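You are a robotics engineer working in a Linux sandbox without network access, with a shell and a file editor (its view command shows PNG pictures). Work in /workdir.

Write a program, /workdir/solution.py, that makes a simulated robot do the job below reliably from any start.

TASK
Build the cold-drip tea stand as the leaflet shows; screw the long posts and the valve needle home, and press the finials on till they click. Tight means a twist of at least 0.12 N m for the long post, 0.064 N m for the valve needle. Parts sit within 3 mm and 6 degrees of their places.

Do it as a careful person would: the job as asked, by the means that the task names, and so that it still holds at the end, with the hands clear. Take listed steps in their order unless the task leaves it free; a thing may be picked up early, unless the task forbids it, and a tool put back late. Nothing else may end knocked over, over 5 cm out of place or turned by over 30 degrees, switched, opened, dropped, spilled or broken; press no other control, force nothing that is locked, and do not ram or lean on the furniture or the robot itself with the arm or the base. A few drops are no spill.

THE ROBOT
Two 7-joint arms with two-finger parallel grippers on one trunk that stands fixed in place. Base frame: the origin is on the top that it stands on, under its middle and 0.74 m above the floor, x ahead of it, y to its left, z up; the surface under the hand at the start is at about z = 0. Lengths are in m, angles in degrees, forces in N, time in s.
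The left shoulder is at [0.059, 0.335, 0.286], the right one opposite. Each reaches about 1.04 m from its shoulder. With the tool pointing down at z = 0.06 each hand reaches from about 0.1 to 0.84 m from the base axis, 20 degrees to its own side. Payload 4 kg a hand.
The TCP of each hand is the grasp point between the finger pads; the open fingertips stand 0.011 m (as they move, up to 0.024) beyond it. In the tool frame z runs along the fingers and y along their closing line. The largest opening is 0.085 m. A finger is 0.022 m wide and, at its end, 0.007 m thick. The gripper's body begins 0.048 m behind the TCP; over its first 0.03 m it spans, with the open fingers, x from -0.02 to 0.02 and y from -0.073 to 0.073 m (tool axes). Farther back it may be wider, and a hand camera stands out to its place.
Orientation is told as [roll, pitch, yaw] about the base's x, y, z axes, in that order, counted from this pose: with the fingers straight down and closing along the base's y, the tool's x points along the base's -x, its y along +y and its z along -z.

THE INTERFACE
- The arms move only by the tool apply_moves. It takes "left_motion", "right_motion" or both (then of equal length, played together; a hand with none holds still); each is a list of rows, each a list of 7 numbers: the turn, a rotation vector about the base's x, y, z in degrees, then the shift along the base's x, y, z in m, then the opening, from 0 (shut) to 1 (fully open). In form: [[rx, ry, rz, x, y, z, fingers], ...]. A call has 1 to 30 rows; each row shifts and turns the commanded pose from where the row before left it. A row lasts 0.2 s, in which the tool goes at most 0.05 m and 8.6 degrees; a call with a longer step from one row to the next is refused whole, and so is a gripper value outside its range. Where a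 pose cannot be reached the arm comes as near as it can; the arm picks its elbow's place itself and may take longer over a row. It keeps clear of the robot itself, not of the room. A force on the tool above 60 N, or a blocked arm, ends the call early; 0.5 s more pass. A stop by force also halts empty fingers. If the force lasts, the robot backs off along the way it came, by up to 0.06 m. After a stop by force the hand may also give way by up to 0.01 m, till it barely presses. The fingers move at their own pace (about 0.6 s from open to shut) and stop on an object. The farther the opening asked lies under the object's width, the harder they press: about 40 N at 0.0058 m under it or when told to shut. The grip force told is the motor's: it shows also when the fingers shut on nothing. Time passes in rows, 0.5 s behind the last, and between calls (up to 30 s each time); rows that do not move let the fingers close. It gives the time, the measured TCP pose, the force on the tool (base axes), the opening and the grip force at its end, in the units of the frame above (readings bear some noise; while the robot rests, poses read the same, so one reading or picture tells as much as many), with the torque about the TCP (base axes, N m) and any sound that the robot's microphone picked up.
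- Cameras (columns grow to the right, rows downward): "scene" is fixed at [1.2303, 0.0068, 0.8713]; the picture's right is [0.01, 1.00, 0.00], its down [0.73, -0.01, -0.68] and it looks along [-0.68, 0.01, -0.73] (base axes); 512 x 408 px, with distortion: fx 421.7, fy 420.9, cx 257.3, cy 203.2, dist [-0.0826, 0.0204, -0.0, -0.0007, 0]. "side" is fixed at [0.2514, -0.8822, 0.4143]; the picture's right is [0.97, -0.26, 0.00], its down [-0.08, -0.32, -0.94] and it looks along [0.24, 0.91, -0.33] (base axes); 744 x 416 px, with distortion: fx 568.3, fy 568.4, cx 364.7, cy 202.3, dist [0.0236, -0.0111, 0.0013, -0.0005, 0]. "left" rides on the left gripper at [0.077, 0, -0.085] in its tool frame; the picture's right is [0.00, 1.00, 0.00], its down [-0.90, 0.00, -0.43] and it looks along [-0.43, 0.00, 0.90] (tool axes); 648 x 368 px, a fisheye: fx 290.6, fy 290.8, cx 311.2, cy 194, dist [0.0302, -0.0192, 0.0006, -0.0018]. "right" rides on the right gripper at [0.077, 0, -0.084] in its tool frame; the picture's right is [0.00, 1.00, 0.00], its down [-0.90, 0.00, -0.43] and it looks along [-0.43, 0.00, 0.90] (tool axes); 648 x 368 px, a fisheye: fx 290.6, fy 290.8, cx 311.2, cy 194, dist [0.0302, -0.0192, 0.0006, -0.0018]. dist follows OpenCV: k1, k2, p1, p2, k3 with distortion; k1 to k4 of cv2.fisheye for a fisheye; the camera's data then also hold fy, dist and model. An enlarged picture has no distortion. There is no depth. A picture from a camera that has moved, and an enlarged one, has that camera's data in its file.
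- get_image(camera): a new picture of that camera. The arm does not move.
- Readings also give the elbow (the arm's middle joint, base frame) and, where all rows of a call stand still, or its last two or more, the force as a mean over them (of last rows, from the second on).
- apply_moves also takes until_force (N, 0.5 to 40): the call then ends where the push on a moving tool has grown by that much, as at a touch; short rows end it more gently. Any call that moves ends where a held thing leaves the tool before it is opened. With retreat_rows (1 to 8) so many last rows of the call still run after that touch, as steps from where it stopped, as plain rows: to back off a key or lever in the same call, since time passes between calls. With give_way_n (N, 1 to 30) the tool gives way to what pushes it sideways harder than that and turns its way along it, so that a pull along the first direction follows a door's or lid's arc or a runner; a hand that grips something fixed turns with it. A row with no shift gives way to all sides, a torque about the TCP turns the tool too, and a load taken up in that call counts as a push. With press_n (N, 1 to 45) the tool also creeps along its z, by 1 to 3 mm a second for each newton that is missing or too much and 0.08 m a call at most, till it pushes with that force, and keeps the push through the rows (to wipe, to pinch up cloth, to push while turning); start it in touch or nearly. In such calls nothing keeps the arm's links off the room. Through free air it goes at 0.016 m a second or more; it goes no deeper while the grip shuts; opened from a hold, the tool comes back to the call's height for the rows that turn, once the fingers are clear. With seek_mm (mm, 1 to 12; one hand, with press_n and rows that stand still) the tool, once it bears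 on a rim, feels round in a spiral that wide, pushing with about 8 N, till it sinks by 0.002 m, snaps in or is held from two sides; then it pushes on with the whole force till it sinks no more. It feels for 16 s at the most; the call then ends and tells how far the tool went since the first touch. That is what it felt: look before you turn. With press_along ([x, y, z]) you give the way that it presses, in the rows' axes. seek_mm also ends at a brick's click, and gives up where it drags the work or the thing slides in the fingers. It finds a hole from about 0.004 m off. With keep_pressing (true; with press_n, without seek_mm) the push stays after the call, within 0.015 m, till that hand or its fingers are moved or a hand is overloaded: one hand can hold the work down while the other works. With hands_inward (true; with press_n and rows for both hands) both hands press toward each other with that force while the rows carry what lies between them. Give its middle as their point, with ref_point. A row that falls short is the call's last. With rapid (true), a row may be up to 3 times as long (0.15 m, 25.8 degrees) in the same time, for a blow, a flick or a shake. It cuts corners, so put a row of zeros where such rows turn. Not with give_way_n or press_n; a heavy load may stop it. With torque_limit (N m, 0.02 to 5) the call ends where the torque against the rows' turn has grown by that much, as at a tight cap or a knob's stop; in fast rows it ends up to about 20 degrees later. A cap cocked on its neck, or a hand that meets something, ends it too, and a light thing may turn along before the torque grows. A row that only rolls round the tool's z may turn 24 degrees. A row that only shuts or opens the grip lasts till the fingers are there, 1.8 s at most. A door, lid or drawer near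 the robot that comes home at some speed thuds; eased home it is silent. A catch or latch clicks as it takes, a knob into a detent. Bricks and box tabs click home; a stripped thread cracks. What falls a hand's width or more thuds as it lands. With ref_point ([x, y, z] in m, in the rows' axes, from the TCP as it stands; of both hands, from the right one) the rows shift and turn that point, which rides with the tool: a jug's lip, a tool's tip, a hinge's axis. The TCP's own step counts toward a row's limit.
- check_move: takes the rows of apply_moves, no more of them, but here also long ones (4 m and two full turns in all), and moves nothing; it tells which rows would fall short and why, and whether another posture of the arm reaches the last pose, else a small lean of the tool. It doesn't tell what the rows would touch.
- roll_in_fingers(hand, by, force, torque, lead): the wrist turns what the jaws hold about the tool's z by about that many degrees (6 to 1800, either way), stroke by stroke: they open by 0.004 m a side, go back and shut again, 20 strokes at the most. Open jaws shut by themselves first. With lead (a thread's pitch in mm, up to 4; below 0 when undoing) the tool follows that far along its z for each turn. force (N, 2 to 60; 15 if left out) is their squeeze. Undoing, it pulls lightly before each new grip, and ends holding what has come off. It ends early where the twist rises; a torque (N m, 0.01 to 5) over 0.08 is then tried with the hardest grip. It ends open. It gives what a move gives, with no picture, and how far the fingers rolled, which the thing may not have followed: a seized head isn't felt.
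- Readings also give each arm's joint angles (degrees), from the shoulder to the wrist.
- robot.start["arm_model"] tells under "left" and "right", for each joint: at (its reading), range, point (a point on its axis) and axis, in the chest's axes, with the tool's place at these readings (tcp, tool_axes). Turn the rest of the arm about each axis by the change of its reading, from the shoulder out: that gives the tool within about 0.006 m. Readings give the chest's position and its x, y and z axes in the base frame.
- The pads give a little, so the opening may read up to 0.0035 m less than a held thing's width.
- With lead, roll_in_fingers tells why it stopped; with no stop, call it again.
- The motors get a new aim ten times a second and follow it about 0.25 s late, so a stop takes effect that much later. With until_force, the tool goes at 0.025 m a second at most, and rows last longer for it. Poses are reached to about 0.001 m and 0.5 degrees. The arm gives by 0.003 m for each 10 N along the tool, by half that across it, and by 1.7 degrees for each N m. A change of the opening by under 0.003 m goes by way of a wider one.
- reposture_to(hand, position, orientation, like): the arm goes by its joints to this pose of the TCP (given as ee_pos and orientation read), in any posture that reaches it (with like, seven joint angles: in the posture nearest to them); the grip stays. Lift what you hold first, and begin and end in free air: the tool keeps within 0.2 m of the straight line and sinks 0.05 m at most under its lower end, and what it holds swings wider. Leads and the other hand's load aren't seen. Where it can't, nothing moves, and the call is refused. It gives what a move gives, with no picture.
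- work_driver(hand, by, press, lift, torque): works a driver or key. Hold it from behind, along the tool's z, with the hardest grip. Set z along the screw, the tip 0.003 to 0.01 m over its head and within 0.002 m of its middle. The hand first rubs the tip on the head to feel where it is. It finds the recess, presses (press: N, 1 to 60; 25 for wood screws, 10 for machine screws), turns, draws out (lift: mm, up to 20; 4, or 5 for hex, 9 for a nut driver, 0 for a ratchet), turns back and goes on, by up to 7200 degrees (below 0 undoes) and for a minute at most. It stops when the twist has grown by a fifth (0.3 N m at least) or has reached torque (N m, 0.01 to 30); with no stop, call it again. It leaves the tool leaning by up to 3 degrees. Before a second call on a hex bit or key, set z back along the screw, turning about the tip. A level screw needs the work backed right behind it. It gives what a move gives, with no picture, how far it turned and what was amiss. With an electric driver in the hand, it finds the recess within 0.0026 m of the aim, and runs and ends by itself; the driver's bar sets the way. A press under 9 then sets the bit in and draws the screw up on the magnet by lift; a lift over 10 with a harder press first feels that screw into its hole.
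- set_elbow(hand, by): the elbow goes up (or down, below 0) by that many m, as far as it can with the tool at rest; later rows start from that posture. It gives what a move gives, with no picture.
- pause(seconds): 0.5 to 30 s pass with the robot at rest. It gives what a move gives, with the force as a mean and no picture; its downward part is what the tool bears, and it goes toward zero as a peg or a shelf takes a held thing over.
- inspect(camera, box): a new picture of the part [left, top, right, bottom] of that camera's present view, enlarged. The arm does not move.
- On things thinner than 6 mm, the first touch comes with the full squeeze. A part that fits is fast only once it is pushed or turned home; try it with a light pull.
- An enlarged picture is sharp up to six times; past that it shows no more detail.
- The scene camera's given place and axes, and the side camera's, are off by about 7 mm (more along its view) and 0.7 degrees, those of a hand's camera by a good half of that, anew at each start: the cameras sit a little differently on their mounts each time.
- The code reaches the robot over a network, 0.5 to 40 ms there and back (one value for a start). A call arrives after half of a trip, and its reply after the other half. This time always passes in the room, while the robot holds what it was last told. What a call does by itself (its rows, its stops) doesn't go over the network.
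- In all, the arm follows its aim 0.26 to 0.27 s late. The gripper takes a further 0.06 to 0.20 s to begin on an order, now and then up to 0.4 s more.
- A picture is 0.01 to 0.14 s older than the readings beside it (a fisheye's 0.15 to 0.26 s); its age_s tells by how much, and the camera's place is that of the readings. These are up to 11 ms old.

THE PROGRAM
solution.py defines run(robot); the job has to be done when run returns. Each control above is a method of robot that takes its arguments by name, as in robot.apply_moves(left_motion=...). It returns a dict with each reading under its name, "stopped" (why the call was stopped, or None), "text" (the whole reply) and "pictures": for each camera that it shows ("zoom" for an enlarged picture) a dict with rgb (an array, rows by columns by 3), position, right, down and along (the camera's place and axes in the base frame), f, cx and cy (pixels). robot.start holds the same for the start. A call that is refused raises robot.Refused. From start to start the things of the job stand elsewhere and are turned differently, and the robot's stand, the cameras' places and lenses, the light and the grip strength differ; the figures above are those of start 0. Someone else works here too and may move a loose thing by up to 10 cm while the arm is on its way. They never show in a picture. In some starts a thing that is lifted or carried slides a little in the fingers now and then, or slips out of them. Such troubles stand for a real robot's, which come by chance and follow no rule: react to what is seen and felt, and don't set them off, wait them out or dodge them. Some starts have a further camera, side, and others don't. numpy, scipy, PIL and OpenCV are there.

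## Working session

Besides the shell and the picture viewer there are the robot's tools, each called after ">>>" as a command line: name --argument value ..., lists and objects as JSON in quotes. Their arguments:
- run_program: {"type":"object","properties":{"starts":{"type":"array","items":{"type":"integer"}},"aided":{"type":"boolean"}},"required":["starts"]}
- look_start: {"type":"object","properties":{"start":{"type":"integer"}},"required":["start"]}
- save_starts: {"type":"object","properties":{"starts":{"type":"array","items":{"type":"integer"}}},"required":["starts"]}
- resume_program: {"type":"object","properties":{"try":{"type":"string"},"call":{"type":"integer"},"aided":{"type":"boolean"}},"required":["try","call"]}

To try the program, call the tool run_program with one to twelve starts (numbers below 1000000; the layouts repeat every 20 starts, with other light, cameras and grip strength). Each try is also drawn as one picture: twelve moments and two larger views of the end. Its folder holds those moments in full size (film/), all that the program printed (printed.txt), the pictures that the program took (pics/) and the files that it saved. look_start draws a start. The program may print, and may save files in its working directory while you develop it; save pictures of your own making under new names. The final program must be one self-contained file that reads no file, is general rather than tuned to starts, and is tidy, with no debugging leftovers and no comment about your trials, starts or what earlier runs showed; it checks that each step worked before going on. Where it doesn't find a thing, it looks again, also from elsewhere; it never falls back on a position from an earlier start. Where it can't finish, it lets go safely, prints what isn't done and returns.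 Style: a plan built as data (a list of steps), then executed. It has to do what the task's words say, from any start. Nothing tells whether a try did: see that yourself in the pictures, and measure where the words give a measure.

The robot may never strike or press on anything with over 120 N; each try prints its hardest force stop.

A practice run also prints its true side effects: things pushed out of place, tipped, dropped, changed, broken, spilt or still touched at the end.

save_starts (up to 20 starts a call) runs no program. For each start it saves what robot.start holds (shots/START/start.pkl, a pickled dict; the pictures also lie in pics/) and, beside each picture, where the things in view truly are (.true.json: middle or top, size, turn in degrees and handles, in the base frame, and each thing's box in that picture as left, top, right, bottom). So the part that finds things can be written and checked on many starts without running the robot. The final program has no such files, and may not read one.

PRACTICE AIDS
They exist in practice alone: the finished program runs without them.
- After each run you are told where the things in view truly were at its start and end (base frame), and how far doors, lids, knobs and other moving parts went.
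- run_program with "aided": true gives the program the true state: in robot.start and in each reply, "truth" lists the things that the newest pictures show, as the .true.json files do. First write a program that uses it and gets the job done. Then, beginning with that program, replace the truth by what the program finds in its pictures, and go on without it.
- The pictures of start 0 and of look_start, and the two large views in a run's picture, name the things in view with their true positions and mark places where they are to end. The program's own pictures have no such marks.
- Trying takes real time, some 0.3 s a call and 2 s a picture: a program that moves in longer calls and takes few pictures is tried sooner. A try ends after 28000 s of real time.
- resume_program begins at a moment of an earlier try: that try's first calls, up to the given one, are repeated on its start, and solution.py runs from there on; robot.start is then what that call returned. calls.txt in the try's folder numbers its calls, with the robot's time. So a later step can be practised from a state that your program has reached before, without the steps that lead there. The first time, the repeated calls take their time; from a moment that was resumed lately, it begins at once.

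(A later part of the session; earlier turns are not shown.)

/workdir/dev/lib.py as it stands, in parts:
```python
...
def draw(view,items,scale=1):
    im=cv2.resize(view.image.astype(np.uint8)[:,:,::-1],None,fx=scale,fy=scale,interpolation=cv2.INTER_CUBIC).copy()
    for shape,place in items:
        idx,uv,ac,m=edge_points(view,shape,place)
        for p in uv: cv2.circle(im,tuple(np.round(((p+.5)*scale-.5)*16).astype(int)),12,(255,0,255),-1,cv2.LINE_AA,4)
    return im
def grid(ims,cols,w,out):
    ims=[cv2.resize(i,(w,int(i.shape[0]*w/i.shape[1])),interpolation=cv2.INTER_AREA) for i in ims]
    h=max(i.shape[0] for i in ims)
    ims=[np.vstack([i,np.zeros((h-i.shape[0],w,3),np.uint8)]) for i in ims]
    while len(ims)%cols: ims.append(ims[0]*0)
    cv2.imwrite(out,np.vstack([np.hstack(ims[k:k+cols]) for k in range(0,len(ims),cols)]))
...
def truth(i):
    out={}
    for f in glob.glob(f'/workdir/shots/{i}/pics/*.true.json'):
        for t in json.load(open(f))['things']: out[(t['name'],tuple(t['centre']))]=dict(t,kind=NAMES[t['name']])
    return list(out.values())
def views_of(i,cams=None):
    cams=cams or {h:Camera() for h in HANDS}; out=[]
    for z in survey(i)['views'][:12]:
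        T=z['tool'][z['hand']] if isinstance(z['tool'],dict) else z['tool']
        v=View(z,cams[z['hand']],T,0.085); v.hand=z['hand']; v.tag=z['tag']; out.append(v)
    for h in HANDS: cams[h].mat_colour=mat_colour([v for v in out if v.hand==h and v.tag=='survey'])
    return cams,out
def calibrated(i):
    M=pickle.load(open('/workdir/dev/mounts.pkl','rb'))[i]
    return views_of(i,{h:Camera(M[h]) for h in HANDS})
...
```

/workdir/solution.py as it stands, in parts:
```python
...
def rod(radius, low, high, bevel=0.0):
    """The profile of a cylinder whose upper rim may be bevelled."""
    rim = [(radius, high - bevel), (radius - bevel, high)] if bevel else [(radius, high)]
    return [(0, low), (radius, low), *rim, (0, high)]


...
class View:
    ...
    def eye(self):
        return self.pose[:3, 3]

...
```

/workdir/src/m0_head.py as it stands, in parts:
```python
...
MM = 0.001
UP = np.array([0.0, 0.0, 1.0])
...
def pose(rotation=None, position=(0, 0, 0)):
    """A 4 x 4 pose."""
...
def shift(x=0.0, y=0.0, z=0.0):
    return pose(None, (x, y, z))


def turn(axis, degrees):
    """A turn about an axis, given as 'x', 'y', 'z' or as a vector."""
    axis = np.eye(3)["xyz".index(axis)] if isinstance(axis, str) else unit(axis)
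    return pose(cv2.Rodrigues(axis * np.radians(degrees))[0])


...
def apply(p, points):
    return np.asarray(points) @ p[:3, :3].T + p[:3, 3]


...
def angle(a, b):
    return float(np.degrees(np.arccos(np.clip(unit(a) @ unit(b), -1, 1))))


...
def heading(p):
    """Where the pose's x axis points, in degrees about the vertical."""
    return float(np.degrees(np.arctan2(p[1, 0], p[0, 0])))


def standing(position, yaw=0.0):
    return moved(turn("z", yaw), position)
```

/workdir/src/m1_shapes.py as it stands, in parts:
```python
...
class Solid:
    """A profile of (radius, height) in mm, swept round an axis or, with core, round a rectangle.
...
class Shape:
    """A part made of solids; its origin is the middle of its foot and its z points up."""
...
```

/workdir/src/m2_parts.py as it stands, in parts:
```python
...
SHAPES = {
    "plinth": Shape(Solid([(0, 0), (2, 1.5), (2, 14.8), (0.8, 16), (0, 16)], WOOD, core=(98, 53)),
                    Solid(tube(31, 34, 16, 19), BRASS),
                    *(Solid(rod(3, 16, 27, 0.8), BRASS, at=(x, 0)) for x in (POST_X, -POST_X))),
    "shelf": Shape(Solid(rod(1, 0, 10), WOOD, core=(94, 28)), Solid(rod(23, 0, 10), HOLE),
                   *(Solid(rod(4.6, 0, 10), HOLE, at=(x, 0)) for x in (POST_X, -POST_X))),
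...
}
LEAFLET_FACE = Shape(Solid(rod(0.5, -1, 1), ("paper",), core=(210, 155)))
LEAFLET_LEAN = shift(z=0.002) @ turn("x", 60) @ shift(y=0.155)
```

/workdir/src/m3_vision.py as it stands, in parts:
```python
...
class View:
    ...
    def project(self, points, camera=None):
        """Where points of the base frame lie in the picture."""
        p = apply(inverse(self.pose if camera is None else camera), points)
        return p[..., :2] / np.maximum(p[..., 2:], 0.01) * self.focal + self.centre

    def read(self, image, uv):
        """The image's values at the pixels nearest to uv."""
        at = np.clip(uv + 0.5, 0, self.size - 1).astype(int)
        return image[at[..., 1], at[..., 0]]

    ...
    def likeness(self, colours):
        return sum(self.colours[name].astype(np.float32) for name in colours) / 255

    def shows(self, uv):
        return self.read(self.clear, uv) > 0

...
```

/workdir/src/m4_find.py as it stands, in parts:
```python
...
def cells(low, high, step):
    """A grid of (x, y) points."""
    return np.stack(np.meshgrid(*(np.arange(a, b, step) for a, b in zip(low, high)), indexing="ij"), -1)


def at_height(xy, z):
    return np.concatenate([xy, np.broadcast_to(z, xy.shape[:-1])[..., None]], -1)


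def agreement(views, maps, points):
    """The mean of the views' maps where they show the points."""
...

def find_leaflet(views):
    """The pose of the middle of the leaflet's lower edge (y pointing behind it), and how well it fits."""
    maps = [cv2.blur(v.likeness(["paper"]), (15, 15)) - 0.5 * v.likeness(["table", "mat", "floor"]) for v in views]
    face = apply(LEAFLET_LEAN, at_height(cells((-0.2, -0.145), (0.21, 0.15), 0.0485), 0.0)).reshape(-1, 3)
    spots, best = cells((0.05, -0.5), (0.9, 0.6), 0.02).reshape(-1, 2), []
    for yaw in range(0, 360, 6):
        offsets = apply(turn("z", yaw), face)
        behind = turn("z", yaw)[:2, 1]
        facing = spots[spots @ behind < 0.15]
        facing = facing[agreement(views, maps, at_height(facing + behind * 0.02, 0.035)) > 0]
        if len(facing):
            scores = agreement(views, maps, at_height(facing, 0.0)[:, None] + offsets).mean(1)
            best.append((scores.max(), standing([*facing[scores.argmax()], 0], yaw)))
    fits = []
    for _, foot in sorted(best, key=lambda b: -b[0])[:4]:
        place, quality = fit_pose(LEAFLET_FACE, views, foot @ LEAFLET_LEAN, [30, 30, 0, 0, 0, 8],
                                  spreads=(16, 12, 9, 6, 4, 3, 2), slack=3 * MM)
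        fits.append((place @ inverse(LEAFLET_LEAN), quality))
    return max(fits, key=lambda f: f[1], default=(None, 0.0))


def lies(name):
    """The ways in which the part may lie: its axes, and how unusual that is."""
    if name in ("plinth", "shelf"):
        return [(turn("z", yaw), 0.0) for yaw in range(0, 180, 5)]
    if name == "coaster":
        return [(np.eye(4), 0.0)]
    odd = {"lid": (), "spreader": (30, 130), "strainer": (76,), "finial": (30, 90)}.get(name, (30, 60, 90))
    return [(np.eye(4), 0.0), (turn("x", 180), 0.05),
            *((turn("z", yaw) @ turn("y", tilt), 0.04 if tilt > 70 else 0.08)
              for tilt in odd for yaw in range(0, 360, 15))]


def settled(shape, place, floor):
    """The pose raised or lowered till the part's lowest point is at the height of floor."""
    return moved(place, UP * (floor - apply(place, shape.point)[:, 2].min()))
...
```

```bash
cd /workdir; cat dev/lib.py dev/t4.py; cat solution.py
```

```text
import pickle,glob,json,sys,os
for f in sorted(glob.glob('/workdir/src/m*.py')): exec(compile(open(f).read(),f,'exec'))
np.set_printoptions(precision=4,suppress=True,linewidth=170)
def draw(view,items,scale=1):
    im=cv2.resize(view.image.astype(np.uint8)[:,:,::-1],None,fx=scale,fy=scale,interpolation=cv2.INTER_CUBIC).copy()
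    for shape,place in items:
        idx,uv,ac,m=edge_points(view,shape,place)
        for p in uv: cv2.circle(im,tuple(np.round(((p+.5)*scale-.5)*16).astype(int)),12,(255,0,255),-1,cv2.LINE_AA,4)
    return im
def grid(ims,cols,w,out):
    ims=[cv2.resize(i,(w,int(i.shape[0]*w/i.shape[1])),interpolation=cv2.INTER_AREA) for i in ims]
    h=max(i.shape[0] for i in ims)
    ims=[np.vstack([i,np.zeros((h-i.shape[0],w,3),np.uint8)]) for i in ims]
    while len(ims)%cols: ims.append(ims[0]*0)
    cv2.imwrite(out,np.vstack([np.hstack(ims[k:k+cols]) for k in range(0,len(ims),cols)]))
def survey(i):
    return pickle.load(open(sorted(glob.glob(f'/workdir/runs/01[12]_start{i}/survey.pkl'))[0],'rb'))
def ray(v,uv):
    d=np.r_[(np.array(uv)-v.centre)/v.focal,1]; return v.eye,unit(v.pose[:3,:3]@d)
def tri(obs):
    A=np.zeros((3,3));b=np.zeros(3)
    for v,uv in obs:
        o,d=ray(v,uv); M=np.eye(3)-np.outer(d,d); A+=M; b+=M@o
    return np.linalg.solve(A,b)
def onplane(v,uv,z):
    o,d=ray(v,uv); return o+d*(z-o[2])/d[2]
NAMES={'stand plinth':'plinth','cork coaster':'coaster','white beaker':'beaker','stand shelf':'shelf','short post':'short post','green dripper':'dripper','leaf strainer':'strainer','red spreader':'spreader','water tank':'tank','tank lid':'lid','long post':'long post','brass finial':'finial'}
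def truth(i):
    out={}
    for f in glob.glob(f'/workdir/shots/{i}/pics/*.true.json'):
        for t in json.load(open(f))['things']: out[(t['name'],tuple(t['centre']))]=dict(t,kind=NAMES[t['name']])
    return list(out.values())
def views_of(i,cams=None):
    cams=cams or {h:Camera() for h in HANDS}; out=[]
    for z in survey(i)['views'][:12]:
        T=z['tool'][z['hand']] if isinstance(z['tool'],dict) else z['tool']
        v=View(z,cams[z['hand']],T,0.085); v.hand=z['hand']; v.tag=z['tag']; out.append(v)
    for h in HANDS: cams[h].mat_colour=mat_colour([v for v in out if v.hand==h and v.tag=='survey'])
    return cams,out
def calibrated(i):
    M=pickle.load(open('/workdir/dev/mounts.pkl','rb'))[i]
    return views_of(i,{h:Camera(M[h]) for h in HANDS})
PAL={"mat":(90,60,30),"table":(60,90,90),"floor":(0,50,50),"white":(255,255,255),"black":(0,0,0),"steel":(140,140,140),"glass":(255,220,0),"wood":(120,190,240),"glossy wood":(220,200,255),"shaded wood":(40,100,180),"dark wood":(160,0,160),"brass":(0,255,255),"green":(0,200,0),"leaves":(120,255,160),"red":(0,0,255),"orange":(0,140,255)}
def classmap(v):
    return sum(v.colours[k][...,None]/255*np.array(c) for k,c in PAL.items()).clip(0,255).astype(np.uint8)
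exec(open('/workdir/dev/lib.py').read())
import time
ORDER=['plinth','shelf','shelf','dripper','spreader','needle','coaster','long post','long post','beaker','lid','short post','short post','strainer','tank','finial','finial']
for i in map(int,sys.argv[1:]):
    cams,V=calibrated(i); V=V[:6]; t0=time.time()
    mat=Table(V); L,q=find_leaflet(V)
    S=Search(V,mat,*WORK_AREA); S.claim(LEAFLET_FACE,L@LEAFLET_LEAN); tr=truth(i); line=f'{i}:'; items=[]; sc=[]
    for n in ORDER:
        P,s=S.find(n)
        if P is None: line+=f' [{n} NONE]'; continue
        S.claim(SHAPES[n],P); items.append((SHAPES[n],P)); c=apply(P,SHAPES[n].middle); tilt=angle(P[:3,2],UP); sc.append(int(s*100))
        if n=='needle':
            if tilt>6: line+=f' [needle {np.round(c,3)} T{tilt:.0f}]'
            continue
        t=min((t for t in tr if t['kind']==n),key=lambda t:np.linalg.norm(c-t['centre'])); e=np.linalg.norm(c-t['centre'])*1000
        if e>4 or abs(tilt-t['tilt'])>6: line+=f" [{n} e{e:.0f} T{tilt:.0f}/{t['tilt']} s{s:.2f}]"
    print(line,'|',*sc,f'{time.time()-t0:.0f}s',flush=True)
    grid([draw(v,items)[:520] for v in V],3,648,f'pics/det{i}.png')
"""Builds the cold-drip tea stand with two arms, guided by the hand cameras and by touch."""
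import itertools
from dataclasses import dataclass, field

import cv2
import numpy as np
from scipy.spatial.transform import Rotation

MM = 0.001
UP = np.array([0.0, 0.0, 1.0])
HANDS = ("left", "right")


# ---------------------------------------------------------------- poses

def pose(rotation=None, position=(0, 0, 0)):
    """A 4 x 4 pose."""
    out = np.eye(4)
    if rotation is not None:
        out[:3, :3] = rotation
    out[:3, 3] = position
    return out


def shift(x=0.0, y=0.0, z=0.0):
    return pose(None, (x, y, z))


def turn(axis, degrees):
    """A turn about an axis, given as 'x', 'y', 'z' or as a vector."""
    axis = np.eye(3)["xyz".index(axis)] if isinstance(axis, str) else unit(axis)
    return pose(cv2.Rodrigues(axis * np.radians(degrees))[0])


def inverse(p):
    return pose(p[:3, :3].T, -p[:3, :3].T @ p[:3, 3])


def apply(p, points):
    return np.asarray(points) @ p[:3, :3].T + p[:3, 3]


def unit(v):
    v = np.asarray(v, float)
    return v / (np.linalg.norm(v, axis=-1, keepdims=True) + 1e-12)


def moved(p, offset):
    """The pose shifted along the base's axes."""
    return pose(p[:3, :3], p[:3, 3] + offset)


def nudged(p, step):
    """The pose shifted by step[:3] and turned in place by step[3:] (base axes, radians)."""
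    return pose(cv2.Rodrigues(np.array(step[3:], float))[0] @ p[:3, :3], p[:3, 3] + step[:3])


def turn_between(a, b):
    """The rotation vector (base axes, degrees) that takes the axes of a to those of b."""
    return Rotation.from_matrix(b[:3, :3] @ a[:3, :3].T).as_rotvec(degrees=True)


def angle(a, b):
    return float(np.degrees(np.arccos(np.clip(unit(a) @ unit(b), -1, 1))))


def distance(a, b):
    return float(np.linalg.norm(a[:3, 3] - b[:3, 3]))


def heading(p):
    """Where the pose's x axis points, in degrees about the vertical."""
    return float(np.degrees(np.arctan2(p[1, 0], p[0, 0])))


def standing(position, yaw=0.0):
    return moved(turn("z", yaw), position)


# ---------------------------------------------------------------- shapes

class Solid:
    """A profile of (radius, height) in mm, swept round an axis or, with core, round a rectangle."""

    CELL = 0.25 * MM
    BORDER = 4 * MM

    def __init__(self, profile, at=(0, 0), core=(0, 0), hole=False, glass=False):
        self.profile = np.array(profile, float) * MM
        self.at = np.array([*at, 0.0]) * MM
        self.core = np.array(core, float) * MM
        self.hole, self.glass = hole, glass
        self.origin = np.array([0.0, self.profile[:, 1].min() - self.BORDER])
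        extent = self.profile.max(0) + self.BORDER - self.origin
        mask = np.zeros(np.ceil(extent[::-1] / self.CELL).astype(int), np.uint8)
        cv2.fillPoly(mask, [np.round((self.profile - self.origin) / self.CELL).astype(np.int32)], 1)
        self.field = self.CELL * (cv2.distanceTransform(1 - mask, cv2.DIST_L2, 5)
                                  - cv2.distanceTransform(mask, cv2.DIST_L2, 5))

    def gap(self, points):
        """The signed distance of points from the surface."""
        p = points - self.at
        r = np.hypot(np.maximum(np.abs(p[..., 0]) - self.core[0], 0),
                     np.maximum(np.abs(p[..., 1]) - self.core[1], 0)) / self.CELL
        z = (p[..., 2] - self.origin[1]) / self.CELL
        col = np.minimum(r, self.field.shape[1] - 1)
        row = np.clip(z, 0, self.field.shape[0] - 1)
        near = self.field[(row + 0.5).astype(int), (col + 0.5).astype(int)]
        return near + self.CELL * np.hypot(r - col, z - row)

    def outline(self, radius):
        """Points on the swept-round line, with their outward directions."""
        if not self.core.any():
            count = int(np.clip(radius / MM * 2.5, 12, 64))
            a = np.arange(count) * 2 * np.pi / count
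            return np.zeros((count, 3)), np.stack([np.cos(a), np.sin(a), 0 * a], 1)
        centres, outs = [], []
        for axis, side in itertools.product((0, 1), (-1, 1)):
            span = self.core[1 - axis] - 2 * MM
            for along in np.linspace(-span, span, int(span / MM / 2.5) + 2):
                centres.append(np.insert([along, 0.0], axis, side * self.core[axis]))
                outs.append(np.eye(3)[axis] * side)
        return np.array(centres), np.array(outs)

    def edges(self):
        """Rows of point, direction and the normals of the two faces that meet there."""
        ends = np.roll(self.profile, -1, 0)
        normals = unit(ends - self.profile)[:, ::-1] * [1, -1]
        rows = []

        def lift(out, v):
            return out * v[0] + UP * v[1]

        for k, (corner, end) in enumerate(zip(self.profile, ends)):
            before, after = normals[k - 1], normals[k]
            if self.hole:
                if not corner[0]:
                    continue
                before, after = (np.array([0, 1.0 if corner[1] > MM else -1.0]), np.array([-1.0, 0]))
            if corner[0] > 0:
                centre, out = self.outline(corner[0])
                rows.append([centre + lift(out, corner), np.cross(UP, out),
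                             lift(out, before), lift(out, after)])
            if self.hole or self.core.any() or min(corner[0], end[0]) == 0 or after[0] < 0.2:
                continue
            a = np.arange(48) * np.pi / 24
            out, left, right = (np.stack([np.cos(a + d), np.sin(a + d), 0 * a], 1)
                                for d in (0, -np.pi / 48, np.pi / 48))
            count = int(np.ceil(np.linalg.norm(end - corner) / (2.5 * MM)))
            for s in (np.arange(count) + 0.5) / count:
                rows.append([lift(out, corner + s * (end - corner)), lift(out, unit(end - corner)),
                             lift(left, after), lift(right, after)])
        rows = np.concatenate([np.stack(row, 1) for row in rows])
        rows[:, 0] += self.at
        return rows


class Shape:
    """A part made of solids; its origin is the middle of its foot and its z points up."""

    def __init__(self, *solids):
        self.solids = solids
        rows = [s.edges() for s in solids]
        self.owner = np.concatenate([np.full(len(r), k) for k, r in enumerate(rows)])
        self.point, self.tangent, self.normal_a, self.normal_b = np.concatenate(rows).swapaxes(0, 1)
        self.crease = np.sum(self.normal_a * self.normal_b, 1) < 0.5
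        self.height = self.point[:, 2].max()
        self.radius = np.hypot(*self.point[:, :2].T).max()
        self.middle = UP * self.height / 2
        self.reach = np.linalg.norm(self.point - self.middle, axis=1).max()

    def gap(self, points, opaque=False):
        """The signed distance of points (in the part's frame) from the part."""
        out = np.full(points.shape[:-1], np.inf)
        for solid in self.solids:
            if solid.hole:
                out = np.maximum(out, -solid.gap(points))
            elif not (opaque and solid.glass):
                out = np.minimum(out, solid.gap(points))
        return out

    def blocks(self, points, eye):
        """Which of the points (in the part's frame) the part hides from the eye."""
        ray = unit(eye - points)
        to_middle = self.middle - points
        along = np.sum(ray * to_middle, 1)
        half = np.sqrt(np.maximum(self.reach ** 2 - np.sum(to_middle ** 2, 1) + along ** 2, 0))
        depth = np.maximum(along - half, 0.8 * MM)
        hidden = np.zeros(len(points), bool)
        live = np.flatnonzero(depth < along + half)
        for _ in range(40):
            if not len(live):
                break
            gap = self.gap(points[live] + ray[live] * depth[live, None], opaque=True)
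            hidden[live] = gap < -0.6 * MM
            depth[live] += np.maximum(gap, MM)
            live = live[~hidden[live] & (depth[live] < (along + half)[live])]
        return hidden

    def visible_edges(self, eye):
        """The indices of the edge points that show from the eye (in the part's frame)."""
        ray = eye - self.point
        front_a = np.sum(ray * self.normal_a, 1) > 0
        front_b = np.sum(ray * self.normal_b, 1) > 0
        index = np.flatnonzero((front_a != front_b) | (front_a & self.crease))
        return index[~self.blocks(self.point[index], eye)]


def rod(radius, low, high, bevel=0.0):
    """The profile of a cylinder whose upper rim may be bevelled."""
    rim = [(radius, high - bevel), (radius - bevel, high)] if bevel else [(radius, high)]
    return [(0, low), (radius, low), *rim, (0, high)]


SHAPES = {
    "plinth": Shape(Solid([(0, 0), (2, 1.5), (2, 14.8), (0.8, 16), (0, 16)], core=(98, 53)),
                    Solid([(31, 16), (34, 16), (34, 19), (31, 19)]),
                    Solid(rod(3, 16, 27, 0.8), at=(75, 0)), Solid(rod(3, 16, 27, 0.8), at=(-75, 0))),
    "shelf": Shape(Solid(rod(1, 0, 10), core=(94, 28)), Solid(rod(23, 0, 10), hole=True),
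                   Solid(rod(4.6, 0, 10), at=(75, 0), hole=True), Solid(rod(4.6, 0, 10), at=(-75, 0), hole=True)),
    "long post": Shape(Solid([(0, 0), (11, 0), (11, 100), (4, 100), (4, 119), (3, 120), (0, 120)])),
    "short post": Shape(Solid([(0, 0), (11, 0), (11, 70), (4, 70), (4, 86), (3, 87), (0, 87)])),
    "coaster": Shape(Solid(rod(29, 0, 12))),
    "beaker": Shape(Solid([(0, 0), (27, 0), (27, 64), (24, 64), (24, 5), (0, 5)])),
    "dripper": Shape(Solid([(0, 0), (21.7, 0), (21.7, 24), (27, 24), (27, 50), (23, 50), (23, 26), (0, 26)])),
    "strainer": Shape(Solid([(0, 0), (15.5, 0), (17.5, 2), (17.5, 36.5), (26, 36.5), (26, 44.7), (15.5, 44.7), (15.5, 35.5), (0, 35.5)])),
    "spreader": Shape(Solid([(0, 0), (13.7, 0), (13.7, 6), (22, 6), (22, 9), (7, 9), (7, 23), (0, 23)])),
    "finial": Shape(Solid([(0, 0), (11, 0), (11, 13), (9, 17), (5, 20), (0, 20)])),
    "tank": Shape(Solid([(0, 0), (21, 0), (21, 9), (28, 9), (28, 75), (25, 75), (25, 12), (0, 12)], glass=True),
                  Solid(rod(11.7, 12, 26))),
    "lid": Shape(Solid([(11, 0), (24, 0), (24, 6), (28, 6), (28, 15.5), (27, 16.5), (11, 16.5)])),
    "needle": Shape(Solid([(0, 0), (3, 0), (3, 70), (9, 70), (9, 88), (7, 90), (0, 90)])),
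}


# ---------------------------------------------------------------- pictures

class View:
    """A picture with its camera; mount corrects the camera's given pose."""

    def __init__(self, picture, mount=None):
        self.picture = picture
        self.given = pose(np.stack([picture[k] for k in ("right", "down", "along")], 1), picture["position"])
        self.given[:3, :3] = Rotation.from_matrix(self.given[:3, :3]).as_matrix()
        self.mount = np.eye(4) if mount is None else mount
        self.image = cv2.GaussianBlur(picture["rgb"].astype(np.float32), (0, 0), 0.8)
        self.size = np.array(self.image.shape[1::-1])

    @property
    def pose(self):
        return self.given @ self.mount

    @property
    def eye(self):
        return self.pose[:3, 3]

    def project(self, points, camera=None):
        """Where points of the base frame lie in the picture."""
        p = apply(inverse(self.pose if camera is None else camera), points)
        return self.to_pixels(p)

    def to_pixels(self, p):
        c = self.picture
        if c.get("model") == "fisheye":
            r = np.hypot(p[..., 0], p[..., 1]) + 1e-12
            t = np.arctan2(r, p[..., 2])
            uv = p[..., :2] * (t * np.polyval([*c["dist"][::-1], 1], t * t) / r)[..., None]
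        else:
            uv = p[..., :2] / np.maximum(p[..., 2:], 1e-3)
        return uv * [c["f"], c.get("fy", c["f"])] + [c["cx"], c["cy"]]

    def holds(self, uv, margin=3):
        return np.all((uv > margin) & (uv < self.size - 1 - margin), -1)

    def sample(self, image, uv):
        uv = uv.astype(np.float32)
        return cv2.remap(image, uv[..., 0], uv[..., 1], cv2.INTER_LINEAR, borderMode=cv2.BORDER_REPLICATE)


@dataclass
class Matches:
    """Edge points of a shape (in its own frame) and the picture's edges found for them."""
    view: View
    index: np.ndarray
    point: np.ndarray
    target: np.ndarray
    across: np.ndarray
    strength: np.ndarray
    metres: np.ndarray

    def errors(self, place, camera=None):
        uv = self.view.project(apply(place, self.point), camera)
        return np.sum((uv - self.target) * self.across, 1) * self.metres


def edge_points(view, shape, place, screens=()):
    """The shape's edge points that the view shows: index, pixel, direction across, metres a pixel."""
    index = shape.visible_edges(apply(inverse(place), view.eye))
    points = apply(place, shape.point[index])
    uv = view.project(points)
    along = view.project(points + shape.tangent[index] @ place[:3, :3].T * 1e-4) - uv
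    metres = (points - view.eye) @ view.pose[:3, 2] / view.picture["f"]
    keep = view.holds(uv) & (metres > 0) & (np.linalg.norm(along, axis=1) * metres > 0.25e-4)
    for other, other_place in screens:
        back = inverse(other_place)
        keep[keep] = ~other.blocks(apply(back, points[keep]), apply(back, view.eye))
    return index[keep], uv[keep], unit(along[keep])[:, ::-1] * [1, -1], metres[keep]


def match_edges(view, shape, place, spread, screens=()):
    """Looks across each edge of the shape, about spread metres far, for an edge in the picture."""
    index, uv, across, metres = edge_points(view, shape, place, screens)
    if not len(index):
        return Matches(view, index, shape.point[index], uv, across, metres, metres)
    sigma = max(spread / np.median(metres), 1.0)
    step = max(0.5, sigma / 12)
    offsets = np.arange(-int(2.5 * sigma / step) - 3, int(2.5 * sigma / step) + 4) * step
    line = uv[:, None] + across[:, None] * offsets[:, None]
    aside = (across[:, ::-1] * [1, -1])[:, None] * 1.5
    colours = sum(view.sample(view.image, line + k * aside) for k in (-1, 0, 1)) / 3
    slope = np.linalg.norm(colours[:, 2:] - colours[:, :-2], axis=2) / (2 * step)
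    slope /= 40 + colours[:, 1:-1].mean(2)
    peak = (slope[:, 1:-1] > slope[:, :-2]) & (slope[:, 1:-1] >= slope[:, 2:])
    merit = peak * np.minimum(slope[:, 1:-1], 0.15) * np.exp(-0.5 * (offsets[2:-2] / sigma) ** 2)
    best, row = merit.argmax(1) + 1, np.arange(len(index))
    a, b, c = slope[row, best - 1], slope[row, best], slope[row, best + 1]
    offset = offsets[best + 1] + step * np.clip(0.5 * (a - c) / (a - 2 * b + c - 1e-9), -0.5, 0.5)
    strength = np.clip((b - 0.01) / 0.04, 0, 1) * (merit.max(1) > 0)
    return Matches(view, index, shape.point[index], uv + across * offset[:, None], across, strength, metres)


def robust_step(errors, strength, count, spread, prior=None):
    """One Gauss-Newton step; errors(step) and prior(step) give residuals, the latter in sigmas."""
    probes = np.eye(count) * 1e-5
    now = errors(np.zeros(count))
    slopes = np.stack([errors(p) - now for p in probes], 1) / 1e-5
    weight = strength / (1 + (now / (0.6 * spread)) ** 2) ** 2 / (2 * spread) ** 2
    normal, pull = slopes.T @ (slopes * weight[:, None]), slopes.T @ (weight * now)
    if prior:
        off = prior(np.zeros(count))
        bend = np.stack([prior(p) - off for p in probes], 1) / 1e-5
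        normal, pull = normal + bend.T @ bend, pull + bend.T @ off
    return -np.linalg.solve(normal + np.eye(count) * 1e2, pull)


def fit_pose(shape, views, start, sigma, frame=None, spreads=(3, 2, 1.5, 1, 0.6, 0.4), screens=()):
    """Lays the shape on the pictures' edges; returns its pose and the share of its edges that were found.

    sigma tells how far it may shift (mm) and turn (degrees) from start, along the axes of frame.
    """
    frame = pose(None, apply(start, shape.middle)) if frame is None else frame
    scale = np.maximum(sigma, 1e-3) * np.repeat([MM, np.pi / 180], 3)
    local, state = inverse(frame) @ start, np.zeros(6)

    def placed(step):
        return frame @ nudged(np.eye(4), state + step) @ local

    for spread in spreads:
        matches = [match_edges(view, shape, placed(0), spread * MM, screens) for view in views]
        strength = np.concatenate([m.strength for m in matches])
        if len(strength) < 8:
            return start, 0.0

        def errors(step):
            return np.concatenate([m.errors(placed(step)) for m in matches])

        for _ in range(2):
            state = state + robust_step(errors, strength, 6, spread * MM, lambda step: (state + step) / scale)
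    limit = np.concatenate([np.maximum(0.6 * MM, 0.9 * m.metres) for m in matches])
    return placed(0), float(np.mean(np.minimum(2 * strength, 1) * (np.abs(errors(0)) < limit)))


import pickle,time,os
LOG=open('log.txt','w')
def say(*a): print(*a,file=LOG,flush=True)
DOWN=pose(np.diag([-1.,1,-1]))
def tool(p,yaw=0,pitch=0): return moved(turn('z',yaw)@turn('y',pitch)@DOWN,p)
def tipz(w): return 0.011+np.sqrt(0.05715**2-(w/2-0.005)**2)-0.0431
STD=('clock','left_','right_','chest ',"left joints","right joints")
class B:
    def __init__(s,robot):
        s.r=robot; s.last=robot.start; s.g={h:min(1.,s.last[h+'_grip_width']/0.085) for h in HANDS}; s.pics=[]
    def T(s,h):
        return moved(pose(Rotation.from_euler('xyz',s.last[h+'_orientation'],degrees=True).as_matrix())@DOWN,s.last[h+'_ee_pos'])
    def note(s,h,r,tag=''):
        s.last=r; l=r
        extra=[x for x in r['text'].split('\n') if not x.startswith(STD+('stopped',))]
        say(s.r._n,tag,h[0],'t',l['clock'],l[h+'_ee_pos'],l[h+'_orientation'],'F',l[h+'_force'],'T',l[h+'_torque'],'w',l[h+'_grip_width'],l[h+'_gripper_force'],'q7',l[h+'_joint angles'][6],(r['stopped'] or '')[:100],extra or '')
        return r
    def rows(s,h,rows,tag='',**kw):
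        return s.note(h,s.r.apply_moves(**{h+'_motion':[[float(x) for x in r] for r in rows]},**kw),tag)
    def go(s,h,T,g=None,step=0.045,rstep=8,tag='go',**kw):
        if g is not None: s.g[h]=g
        A=s.T(h); d=T[:3,3]-A[:3,3]; w=turn_between(A,T)
        n=int(max(1,np.ceil(np.linalg.norm(d)/step),np.ceil(np.linalg.norm(w)/rstep)))
        rows=[[*(w/n),*(d/n),s.g[h]]]*n
        for i in range(0,n,30):
            if s.rows(h,rows[i:i+30],tag,**kw)['stopped']: break
        return s.last
    def by(s,h,x=0,y=0,z=0,**kw): return s.go(h,moved(s.T(h),[x,y,z]),**kw)
    def grip(s,h,w):
        s.g[h]=float(np.clip(w/0.085,0,1)); return s.rows(h,[[0,0,0,0,0,0,s.g[h]]]*2,'grip')
    def still(s,h,n=2,tag='still',**kw): return s.rows(h,[[0,0,0,0,0,0,s.g[h]]]*n,tag,**kw)
    def zoom(s,c,box,tag=''):
        z=s.r.inspect(camera=c,box=[float(x) for x in box])['pictures']['zoom']; l=s.last
        s.pics.append(dict(z,tag=tag,hand=c,tool={h:s.T(h) for h in HANDS},width={h:l[h+'_grip_width'] for h in HANDS})); pickle.dump(s.pics,open('log.pkl','wb')); return z
    def at(s,c,P,rad,tag=''):
        c0=s.r.start['pictures'][c]; v=View(c0); cam=v.pose
        if c in HANDS:
            st=s.r.start; T0=moved(pose(Rotation.from_euler('xyz',st[c+'_orientation'],degrees=True).as_matrix())@DOWN,st[c+'_ee_pos']); cam=s.T(c)@inverse(T0)@cam
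        u,w=v.project(np.array(P),cam); H,W=c0['rgb'].shape[:2]
        half=np.clip(c0['f']*rad/np.linalg.norm(cam[:3,3]-P),20,H/2-1); u=np.clip(u,half,W-half); w=np.clip(w,half,H-half)
        return s.zoom(c,[u-half,w-half,u+half,w+half],tag)
    def truth(s,name):
        r=s.r.get_image(camera='scene'); say('  truth',[(t['name'],t['centre'],t['yaw'],t['tilt']) for t in r.get('truth',[]) if t['name'].split()[-1] in name])
def both(b,Ts):
    n=1; D={}
    for h,T in Ts.items():
        A=b.T(h); D[h]=(turn_between(A,T),T[:3,3]-A[:3,3]); n=max(n,int(np.ceil(np.linalg.norm(D[h][1])/.045)),int(np.ceil(np.linalg.norm(D[h][0])/8)))
    r=b.r.apply_moves(**{h+'_motion':[[*map(float,w/n),*map(float,d/n),1.0]]*n+[[0,0,0,0,0,0,1.0]] for h,(w,d) in D.items()})
    b.note('left',r); b.note('right',r)
def run(robot):
    b=B(robot); out=[]
    def shot(h,box,tag):
        r=robot.inspect(camera=h,box=[float(x) for x in box]); out.append(dict(r['pictures']['zoom'],hand=h,tag=tag,tool=b.T(h),truth=r.get('truth'),q=b.last[h+'_joint angles']))
    for x,y,z,pitch in ((0.24,0.2,0.36,0),(0.46,0.19,0.36,0),(0.66,0.19,0.35,-12)):
        both(b,{'left':tool([x,y,z],10,pitch),'right':tool([x,-y,z],-10,pitch)})
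        for h in HANDS: shot(h,[127,0,495,368],'survey')
    r=robot.get_image(camera='scene')
    P=np.array([t['centre'] for t in r['truth']+robot.start['truth'] if t['name']=='stand plinth'][0])
    park={'left':tool([0.4,0.45,0.36],30),'right':tool([0.35,-0.42,0.36],-30)}
    both(b,park)
    for h,s in (('left',1),('right',-1)):
        sh=np.array([0.059,s*.335,0]); d=(P-sh)*[1,1,0]; c=sh+unit(d)*min(np.linalg.norm(d),0.56)
        for yaw,z in ((0,0.30),(90,0.3),(180,0.3)):
            T=tool(c-turn('z',s*yaw)[:3,0]*0.04+[0,0,z],s*yaw); b.go(h,T); b.still(h,1)
            b.at(h,P,0.13,'plinth'); out.append(b.pics[-1])
        b.go(h,tool(c+[0,0,.34],s*90)); b.go(h,park[h])
    shot('left',[60,0,560,300],'wide')
    os.remove('log.pkl')
    pickle.dump(dict(views=out,start={k:v for k,v in robot.start.items() if k!='pictures'}),open('survey.pkl','wb'))
```

View /workdir/start0/pics/000_scene.png

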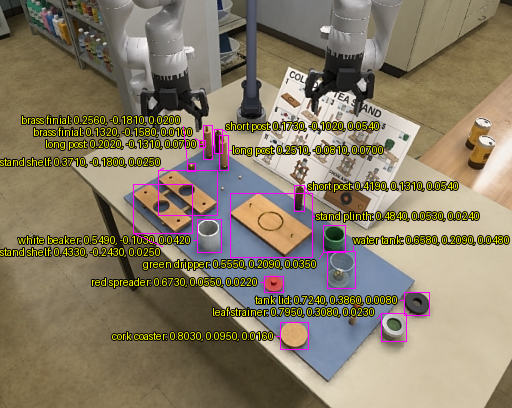

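```bash
cd /workdir; ls pics | head -80; ls runs; cat dev/t2.py; nproc; free -m; python3 -c "import numpy,scipy,cv2,sys;print(sys.version,numpy.__version__,scipy.__version__,cv2.__version__)"
```

```text
a.png
b.png
det0.png
det1.png
det10.png
det11.png
det12.png
det13.png
det14.png
det15.png
det16.png
det17.png
det18.png
det19.png
det2.png
det3.png
det4.png
det5.png
det6.png
det7.png
det8.png
det9.png
m0.png
m12.png
m18.png
m6.png
002_start0
003_start0
004_start0
005_start0
006_start0
007_start0
008_start1
008_start2
008_start3
009_start0
010_start0
010_start20
010_start40
010_start60
011_start0
011_start1
011_start2
011_start3
011_start4
011_start5
011_start6
011_start7
011_start8
011_start9
012_start10
012_start11
012_start12
012_start13
012_start14
012_start15
012_start16
012_start17
012_start18
012_start19
exec(open('/workdir/dev/lib.py').read())
from scipy.optimize import minimize
def border(W,H,d):
    s=np.linspace(-1,1,30)
    return np.concatenate([np.c_[s*W/2,s*0+H/2+k*(H/2+d),s*0] for k in (-1,1)]+[np.c_[s*0+k*(W/2+d),H/2+s*H/2,s*0] for k in (-1,1)])
for i in (0,1,2,3,5,6,8,9,12,14,15,18):
    cams,V=calibrated(i); V=V[:6]; L,q=find_leaflet(V)
    maps=[cv2.GaussianBlur(v.likeness(["paper"])-v.likeness(["table","mat","floor"]),(0,0),3) for v in V]
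    def cost(x):
        P=standing([x[0]/100,x[1]/100,0.002],x[2])@turn('x',x[5]); t=0
        for d,sg in ((-.004,-1),(.004,1)):
            pts=apply(P,border(x[3]/100,x[4]/100,d))
            for v,m in zip(V,maps):
                uv=v.project(pts); t+=sg*np.sum(v.shows(uv)*cv2.remap(m,np.float32(uv[:,:1]),np.float32(uv[:,1:]),cv2.INTER_LINEAR)[:,0])
        return t
    best=None
    for H in (29,31):
      for dy in (0,-1.5):
        x=np.array([L[0,3]*100+dy*L[0,1],L[1,3]*100+dy*L[1,1],heading(L),42,H,60])
        for k in range(3): r=minimize(cost,x,method='Nelder-Mead',options=dict(initial_simplex=np.vstack([x,x+np.eye(6)*1.5]),maxfev=500)); x=r.x
        if best is None or r.fun<best.fun: best=r
    print(i,np.round(best.x,1),round(best.fun),np.round(L[:2,3]*100,1),round(heading(L)))
2
               total        used        free      shared  buff/cache   available
Mem:            3984         364        3203          13         639        3619
Swap:              0           0           0
3.13.15 (main, Aug  5 2026, 12:25:43) [GCC 15.3.0] 2.3.5 1.16.1 4.12.0
```

```bash
cd /workdir; python3 - <<'E'
import re
s=open('src/m4_find.py').read()
a=s.index('def find_leaflet'); b=s.index('def lies(name)')
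s=s[:a]+'''def find_leaflet(views):
    """The leaflet's leaning board as an obstacle, or None."""
    maps = [cv2.GaussianBlur(v.likeness(["paper"]) - v.likeness(["table", "mat", "floor"]), (0, 0), 3) for v in views]
    face = at_height(cells((-0.2, 0.01), (0.21, 0.28), 0.044), 0.0).reshape(-1, 3)
    spots, guesses = cells((0.05, -0.5), (0.9, 0.6), 0.02).reshape(-1, 2), []
    for yaw in range(0, 360, 6):
        behind = turn("z", yaw)[:2, 1]
        facing = spots[spots @ behind < 0.15]
        facing = facing[agreement(views, maps, at_height(facing + behind * 0.02, 0.035)) > 0]
        if len(facing):
            points = at_height(facing, 0.0)[:, None] + apply(turn("z", yaw) @ LEAFLET_LEAN, face)
            scores = agreement(views, maps, points).mean(1)
            guesses.append((scores.max(), [*facing[scores.argmax()] * 100, yaw, 30]))

    def board(state):
        return standing([*state[:2] / 100, 0], state[2]) @ LEAFLET_LEAN @ shift(y=state[3] / 200)

    def misfit(state):
        line, ones = np.linspace(-1, 1, 30), np.ones(30)
        border = np.concatenate([np.c_[line, ones], np.c_[line, -ones], np.c_[ones, line], np.c_[-ones, line]])
        half = np.array([LEAFLET_WIDTH / 2, state[3] / 200])
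        rings = apply(board(state), at_height(np.array([border * (half + d * MM) for d in (-12, -4, 4, 12)]), 0.0))
        return agreement(views, maps, rings).mean(1) @ [-0.5, -1, 1, 0.5]

    fits = [minimize(misfit, state, method="Nelder-Mead",
                     options={"initial_simplex": np.vstack([state, state + np.eye(4) * 2]), "xatol": 0.05})
            for _, state in sorted(guesses, key=lambda guess: -guess[0])[:6]]
    best = min(fits, key=lambda fit: fit.fun, default=None)
    if best is None or best.fun > -0.3:
        return None
    slab = Solid(rod(1, -8, 1), ("paper",), core=(LEAFLET_WIDTH / 2 / MM, best.x[3] * 5))
    return Thing("leaflet", board(best.x), Shape(slab), margin=6 * MM, score=-best.fun)


'''+s[b:]
open('src/m4_find.py','w').write(s)
s=open('src/m2_parts.py').read()
a=s.index('LEAFLET_FACE =')
s=s[:a]+'''LEAFLET_WIDTH, LEAFLET_LEAN = 0.424, shift(z=0.002) @ turn("x", 60)


@dataclass(eq=False)
class Thing:
    """A shape at a pose; the hand keeps a margin away from it, and score tells how surely it was seen."""
    name: str
    pose: np.ndarray
    shape: Shape = None
    margin: float = 2.5 * MM
    score: float = 1.0

    def __post_init__(self):
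        self.shape = self.shape or SHAPES[self.name]

    @property
    def middle(self):
        return apply(self.pose, self.shape.middle)

    @property
    def tilt(self):
        return angle(self.pose[:3, 2], UP)
'''
open('src/m2_parts.py','w').write(s)
s=open('src/m0_head.py').read()
s=s.replace("from scipy.spatial.transform","from scipy.optimize import minimize\nfrom scipy.spatial.transform").replace("import itertools\n","import heapq\nimport itertools\n")
open('src/m0_head.py','w').write(s)
E
cat > dev/t2.py <<'E'
exec(open('/workdir/dev/lib.py').read())
import time
ims=[];out={}
for i in range(20):
    cams,V=calibrated(i); V=V[:6]; t=time.time(); L=find_leaflet(V); t=time.time()-t
    c2,V2=views_of(i); L2=find_leaflet(V2[:6])
    foot=lambda L:apply(L.pose,[0,-L.shape.solids[0].core[1],0])
    out[i]=(L.pose,L.shape.solids[0].core)
    P=[t for t in truth(i) if t['kind']=='plinth'][0]
    print(i,foot(L).round(3),round(heading(L.pose)),'H',round(L.shape.solids[0].core[1]*2,3),round(L.score,2),'uncal',np.round((foot(L2)-foot(L))*1000),round(L2.score,2),f'{t:.1f}s','plinth',P['centre'],P['yaw'],[round(np.hypot(P['centre'][0]-.059,P['centre'][1]-s*.335),3) for s in (1,-1)])
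    v=max(V,key=lambda v:np.mean(v.shows(v.project(apply(L.pose,L.shape.point))))); ims.append(draw(v,[(L.shape,L.pose)]))
grid(ims,5,380,'pics/a.png'); pickle.dump(out,open('dev/leaflets.pkl','wb'))
E
OMP_NUM_THREADS=1 python3 dev/t2.py
```

```text
0 [0.352 0.158 0.002] 47 H 0.311 0.92 uncal [-3. -3. -0.] 1.02 0.9s plinth [0.484, 0.053, 0.024] 45.0 [np.float64(0.51), np.float64(0.575)]
1 [0.384 0.199 0.002] 48 H 0.335 1.11 uncal [ 0. -1.  0.] 1.07 0.9s plinth [0.484, 0.053, 0.024] 45.0 [np.float64(0.51), np.float64(0.575)]
2 [0.317 0.15  0.002] 31 H 0.298 0.97 uncal [15.  1.  0.] 1.2 0.9s plinth [0.514, 0.103, 0.024] 134.0 [np.float64(0.511), np.float64(0.632)]
3 [0.389 0.157 0.002] 46 H 0.307 1.23 uncal [-2. -0. -0.] 1.06 0.9s plinth [0.403, 0.027, 0.024] 36.0 [np.float64(0.462), np.float64(0.499)]
4 [0.352 0.174 0.002] 56 H 0.308 1.18 uncal [-4.  2.  0.] 1.09 0.8s plinth [0.505, 0.127, 0.024] -144.0 [np.float64(0.492), np.float64(0.642)]
5 [0.406 0.185 0.002] 43 H 0.24 1.1 uncal [1. 2. 0.] 1.1 0.9s plinth [0.486, 0.051, 0.024] 46.0 [np.float64(0.513), np.float64(0.576)]
6 [0.289 0.107 0.002] 38 H 0.319 0.99 uncal [-1. -3.  0.] 1.01 0.8s plinth [0.513, 0.166, 0.024] -143.0 [np.float64(0.484), np.float64(0.676)]
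7 [0.351 0.14  0.002] 42 H 0.341 1.05 uncal [2. 6. 0.] 1.03 0.9s plinth [0.702, 0.019, 0.024] 41.0 [np.float64(0.716), np.float64(0.734)]
8 [0.274 0.03  0.002] 83 H 0.315 1.36 uncal [ 2.  3. -0.] 1.26 0.9s plinth [0.489, 0.104, 0.024] -95.0 [np.float64(0.488), np.float64(0.615)]
9 [0.425 0.208 0.002] 47 H 0.308 1.07 uncal [2. 4. 0.] 0.97 0.9s plinth [0.484, 0.053, 0.024] 45.0 [np.float64(0.51), np.float64(0.575)]
10 [0.321 0.148 0.002] 37 H 0.304 1.16 uncal [ 1. -2.  0.] 1.09 0.8s plinth [0.484, 0.053, 0.024] 45.0 [np.float64(0.51), np.float64(0.575)]
11 [0.385 0.173 0.002] 49 H 0.309 1.15 uncal [-9. 62.  0.] 0.62 0.8s plinth [0.484, 0.053, 0.024] 45.0 [np.float64(0.51), np.float64(0.575)]
12 [ 0.271 -0.003  0.002] 87 H 0.302 1.63 uncal [-1. -4.  0.] 1.64 0.8s plinth [0.455, 0.03, 0.024] 90.0 [np.float64(0.5), np.float64(0.539)]
13 [0.387 0.22  0.002] 40 H 0.305 1.4 uncal [-0.  2.  0.] 1.34 0.9s plinth [0.484, 0.053, 0.024] 45.0 [np.float64(0.51), np.float64(0.575)]
14 [0.4   0.218 0.002] 39 H 0.306 1.32 uncal [-3.  1.  0.] 1.33 0.9s plinth [0.477, 0.032, 0.024] -143.0 [np.float64(0.516), np.float64(0.556)]
15 [0.282 0.03  0.002] 87 H 0.309 1.41 uncal [9. 3. 0.] 1.3 0.8s plinth [0.435, 0.029, 0.024] -75.0 [np.float64(0.485), np.float64(0.523)]
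16 [0.321 0.154 0.002] 47 H 0.318 1.09 uncal [3. 5. 0.] 1.03 0.8s plinth [0.494, 0.061, 0.024] 45.0 [np.float64(0.514), np.float64(0.588)]
17 [0.342 0.177 0.002] 38 H 0.304 1.25 uncal [-2.  5.  0.] 1.18 0.8s plinth [0.484, 0.053, 0.024] 45.0 [np.float64(0.51), np.float64(0.575)]
18 [0.386 0.216 0.002] 38 H 0.307 1.39 uncal [3. 8. 0.] 1.34 0.8s plinth [0.464, 0.051, 0.024] -133.0 [np.float64(0.495), np.float64(0.559)]
19 [0.356 0.134 0.002] 46 H 0.309 0.95 uncal [-21.  80.   0.] 0.81 0.8s plinth [0.484, 0.053, 0.024] 45.0 [np.float64(0.51), np.float64(0.575)]
```

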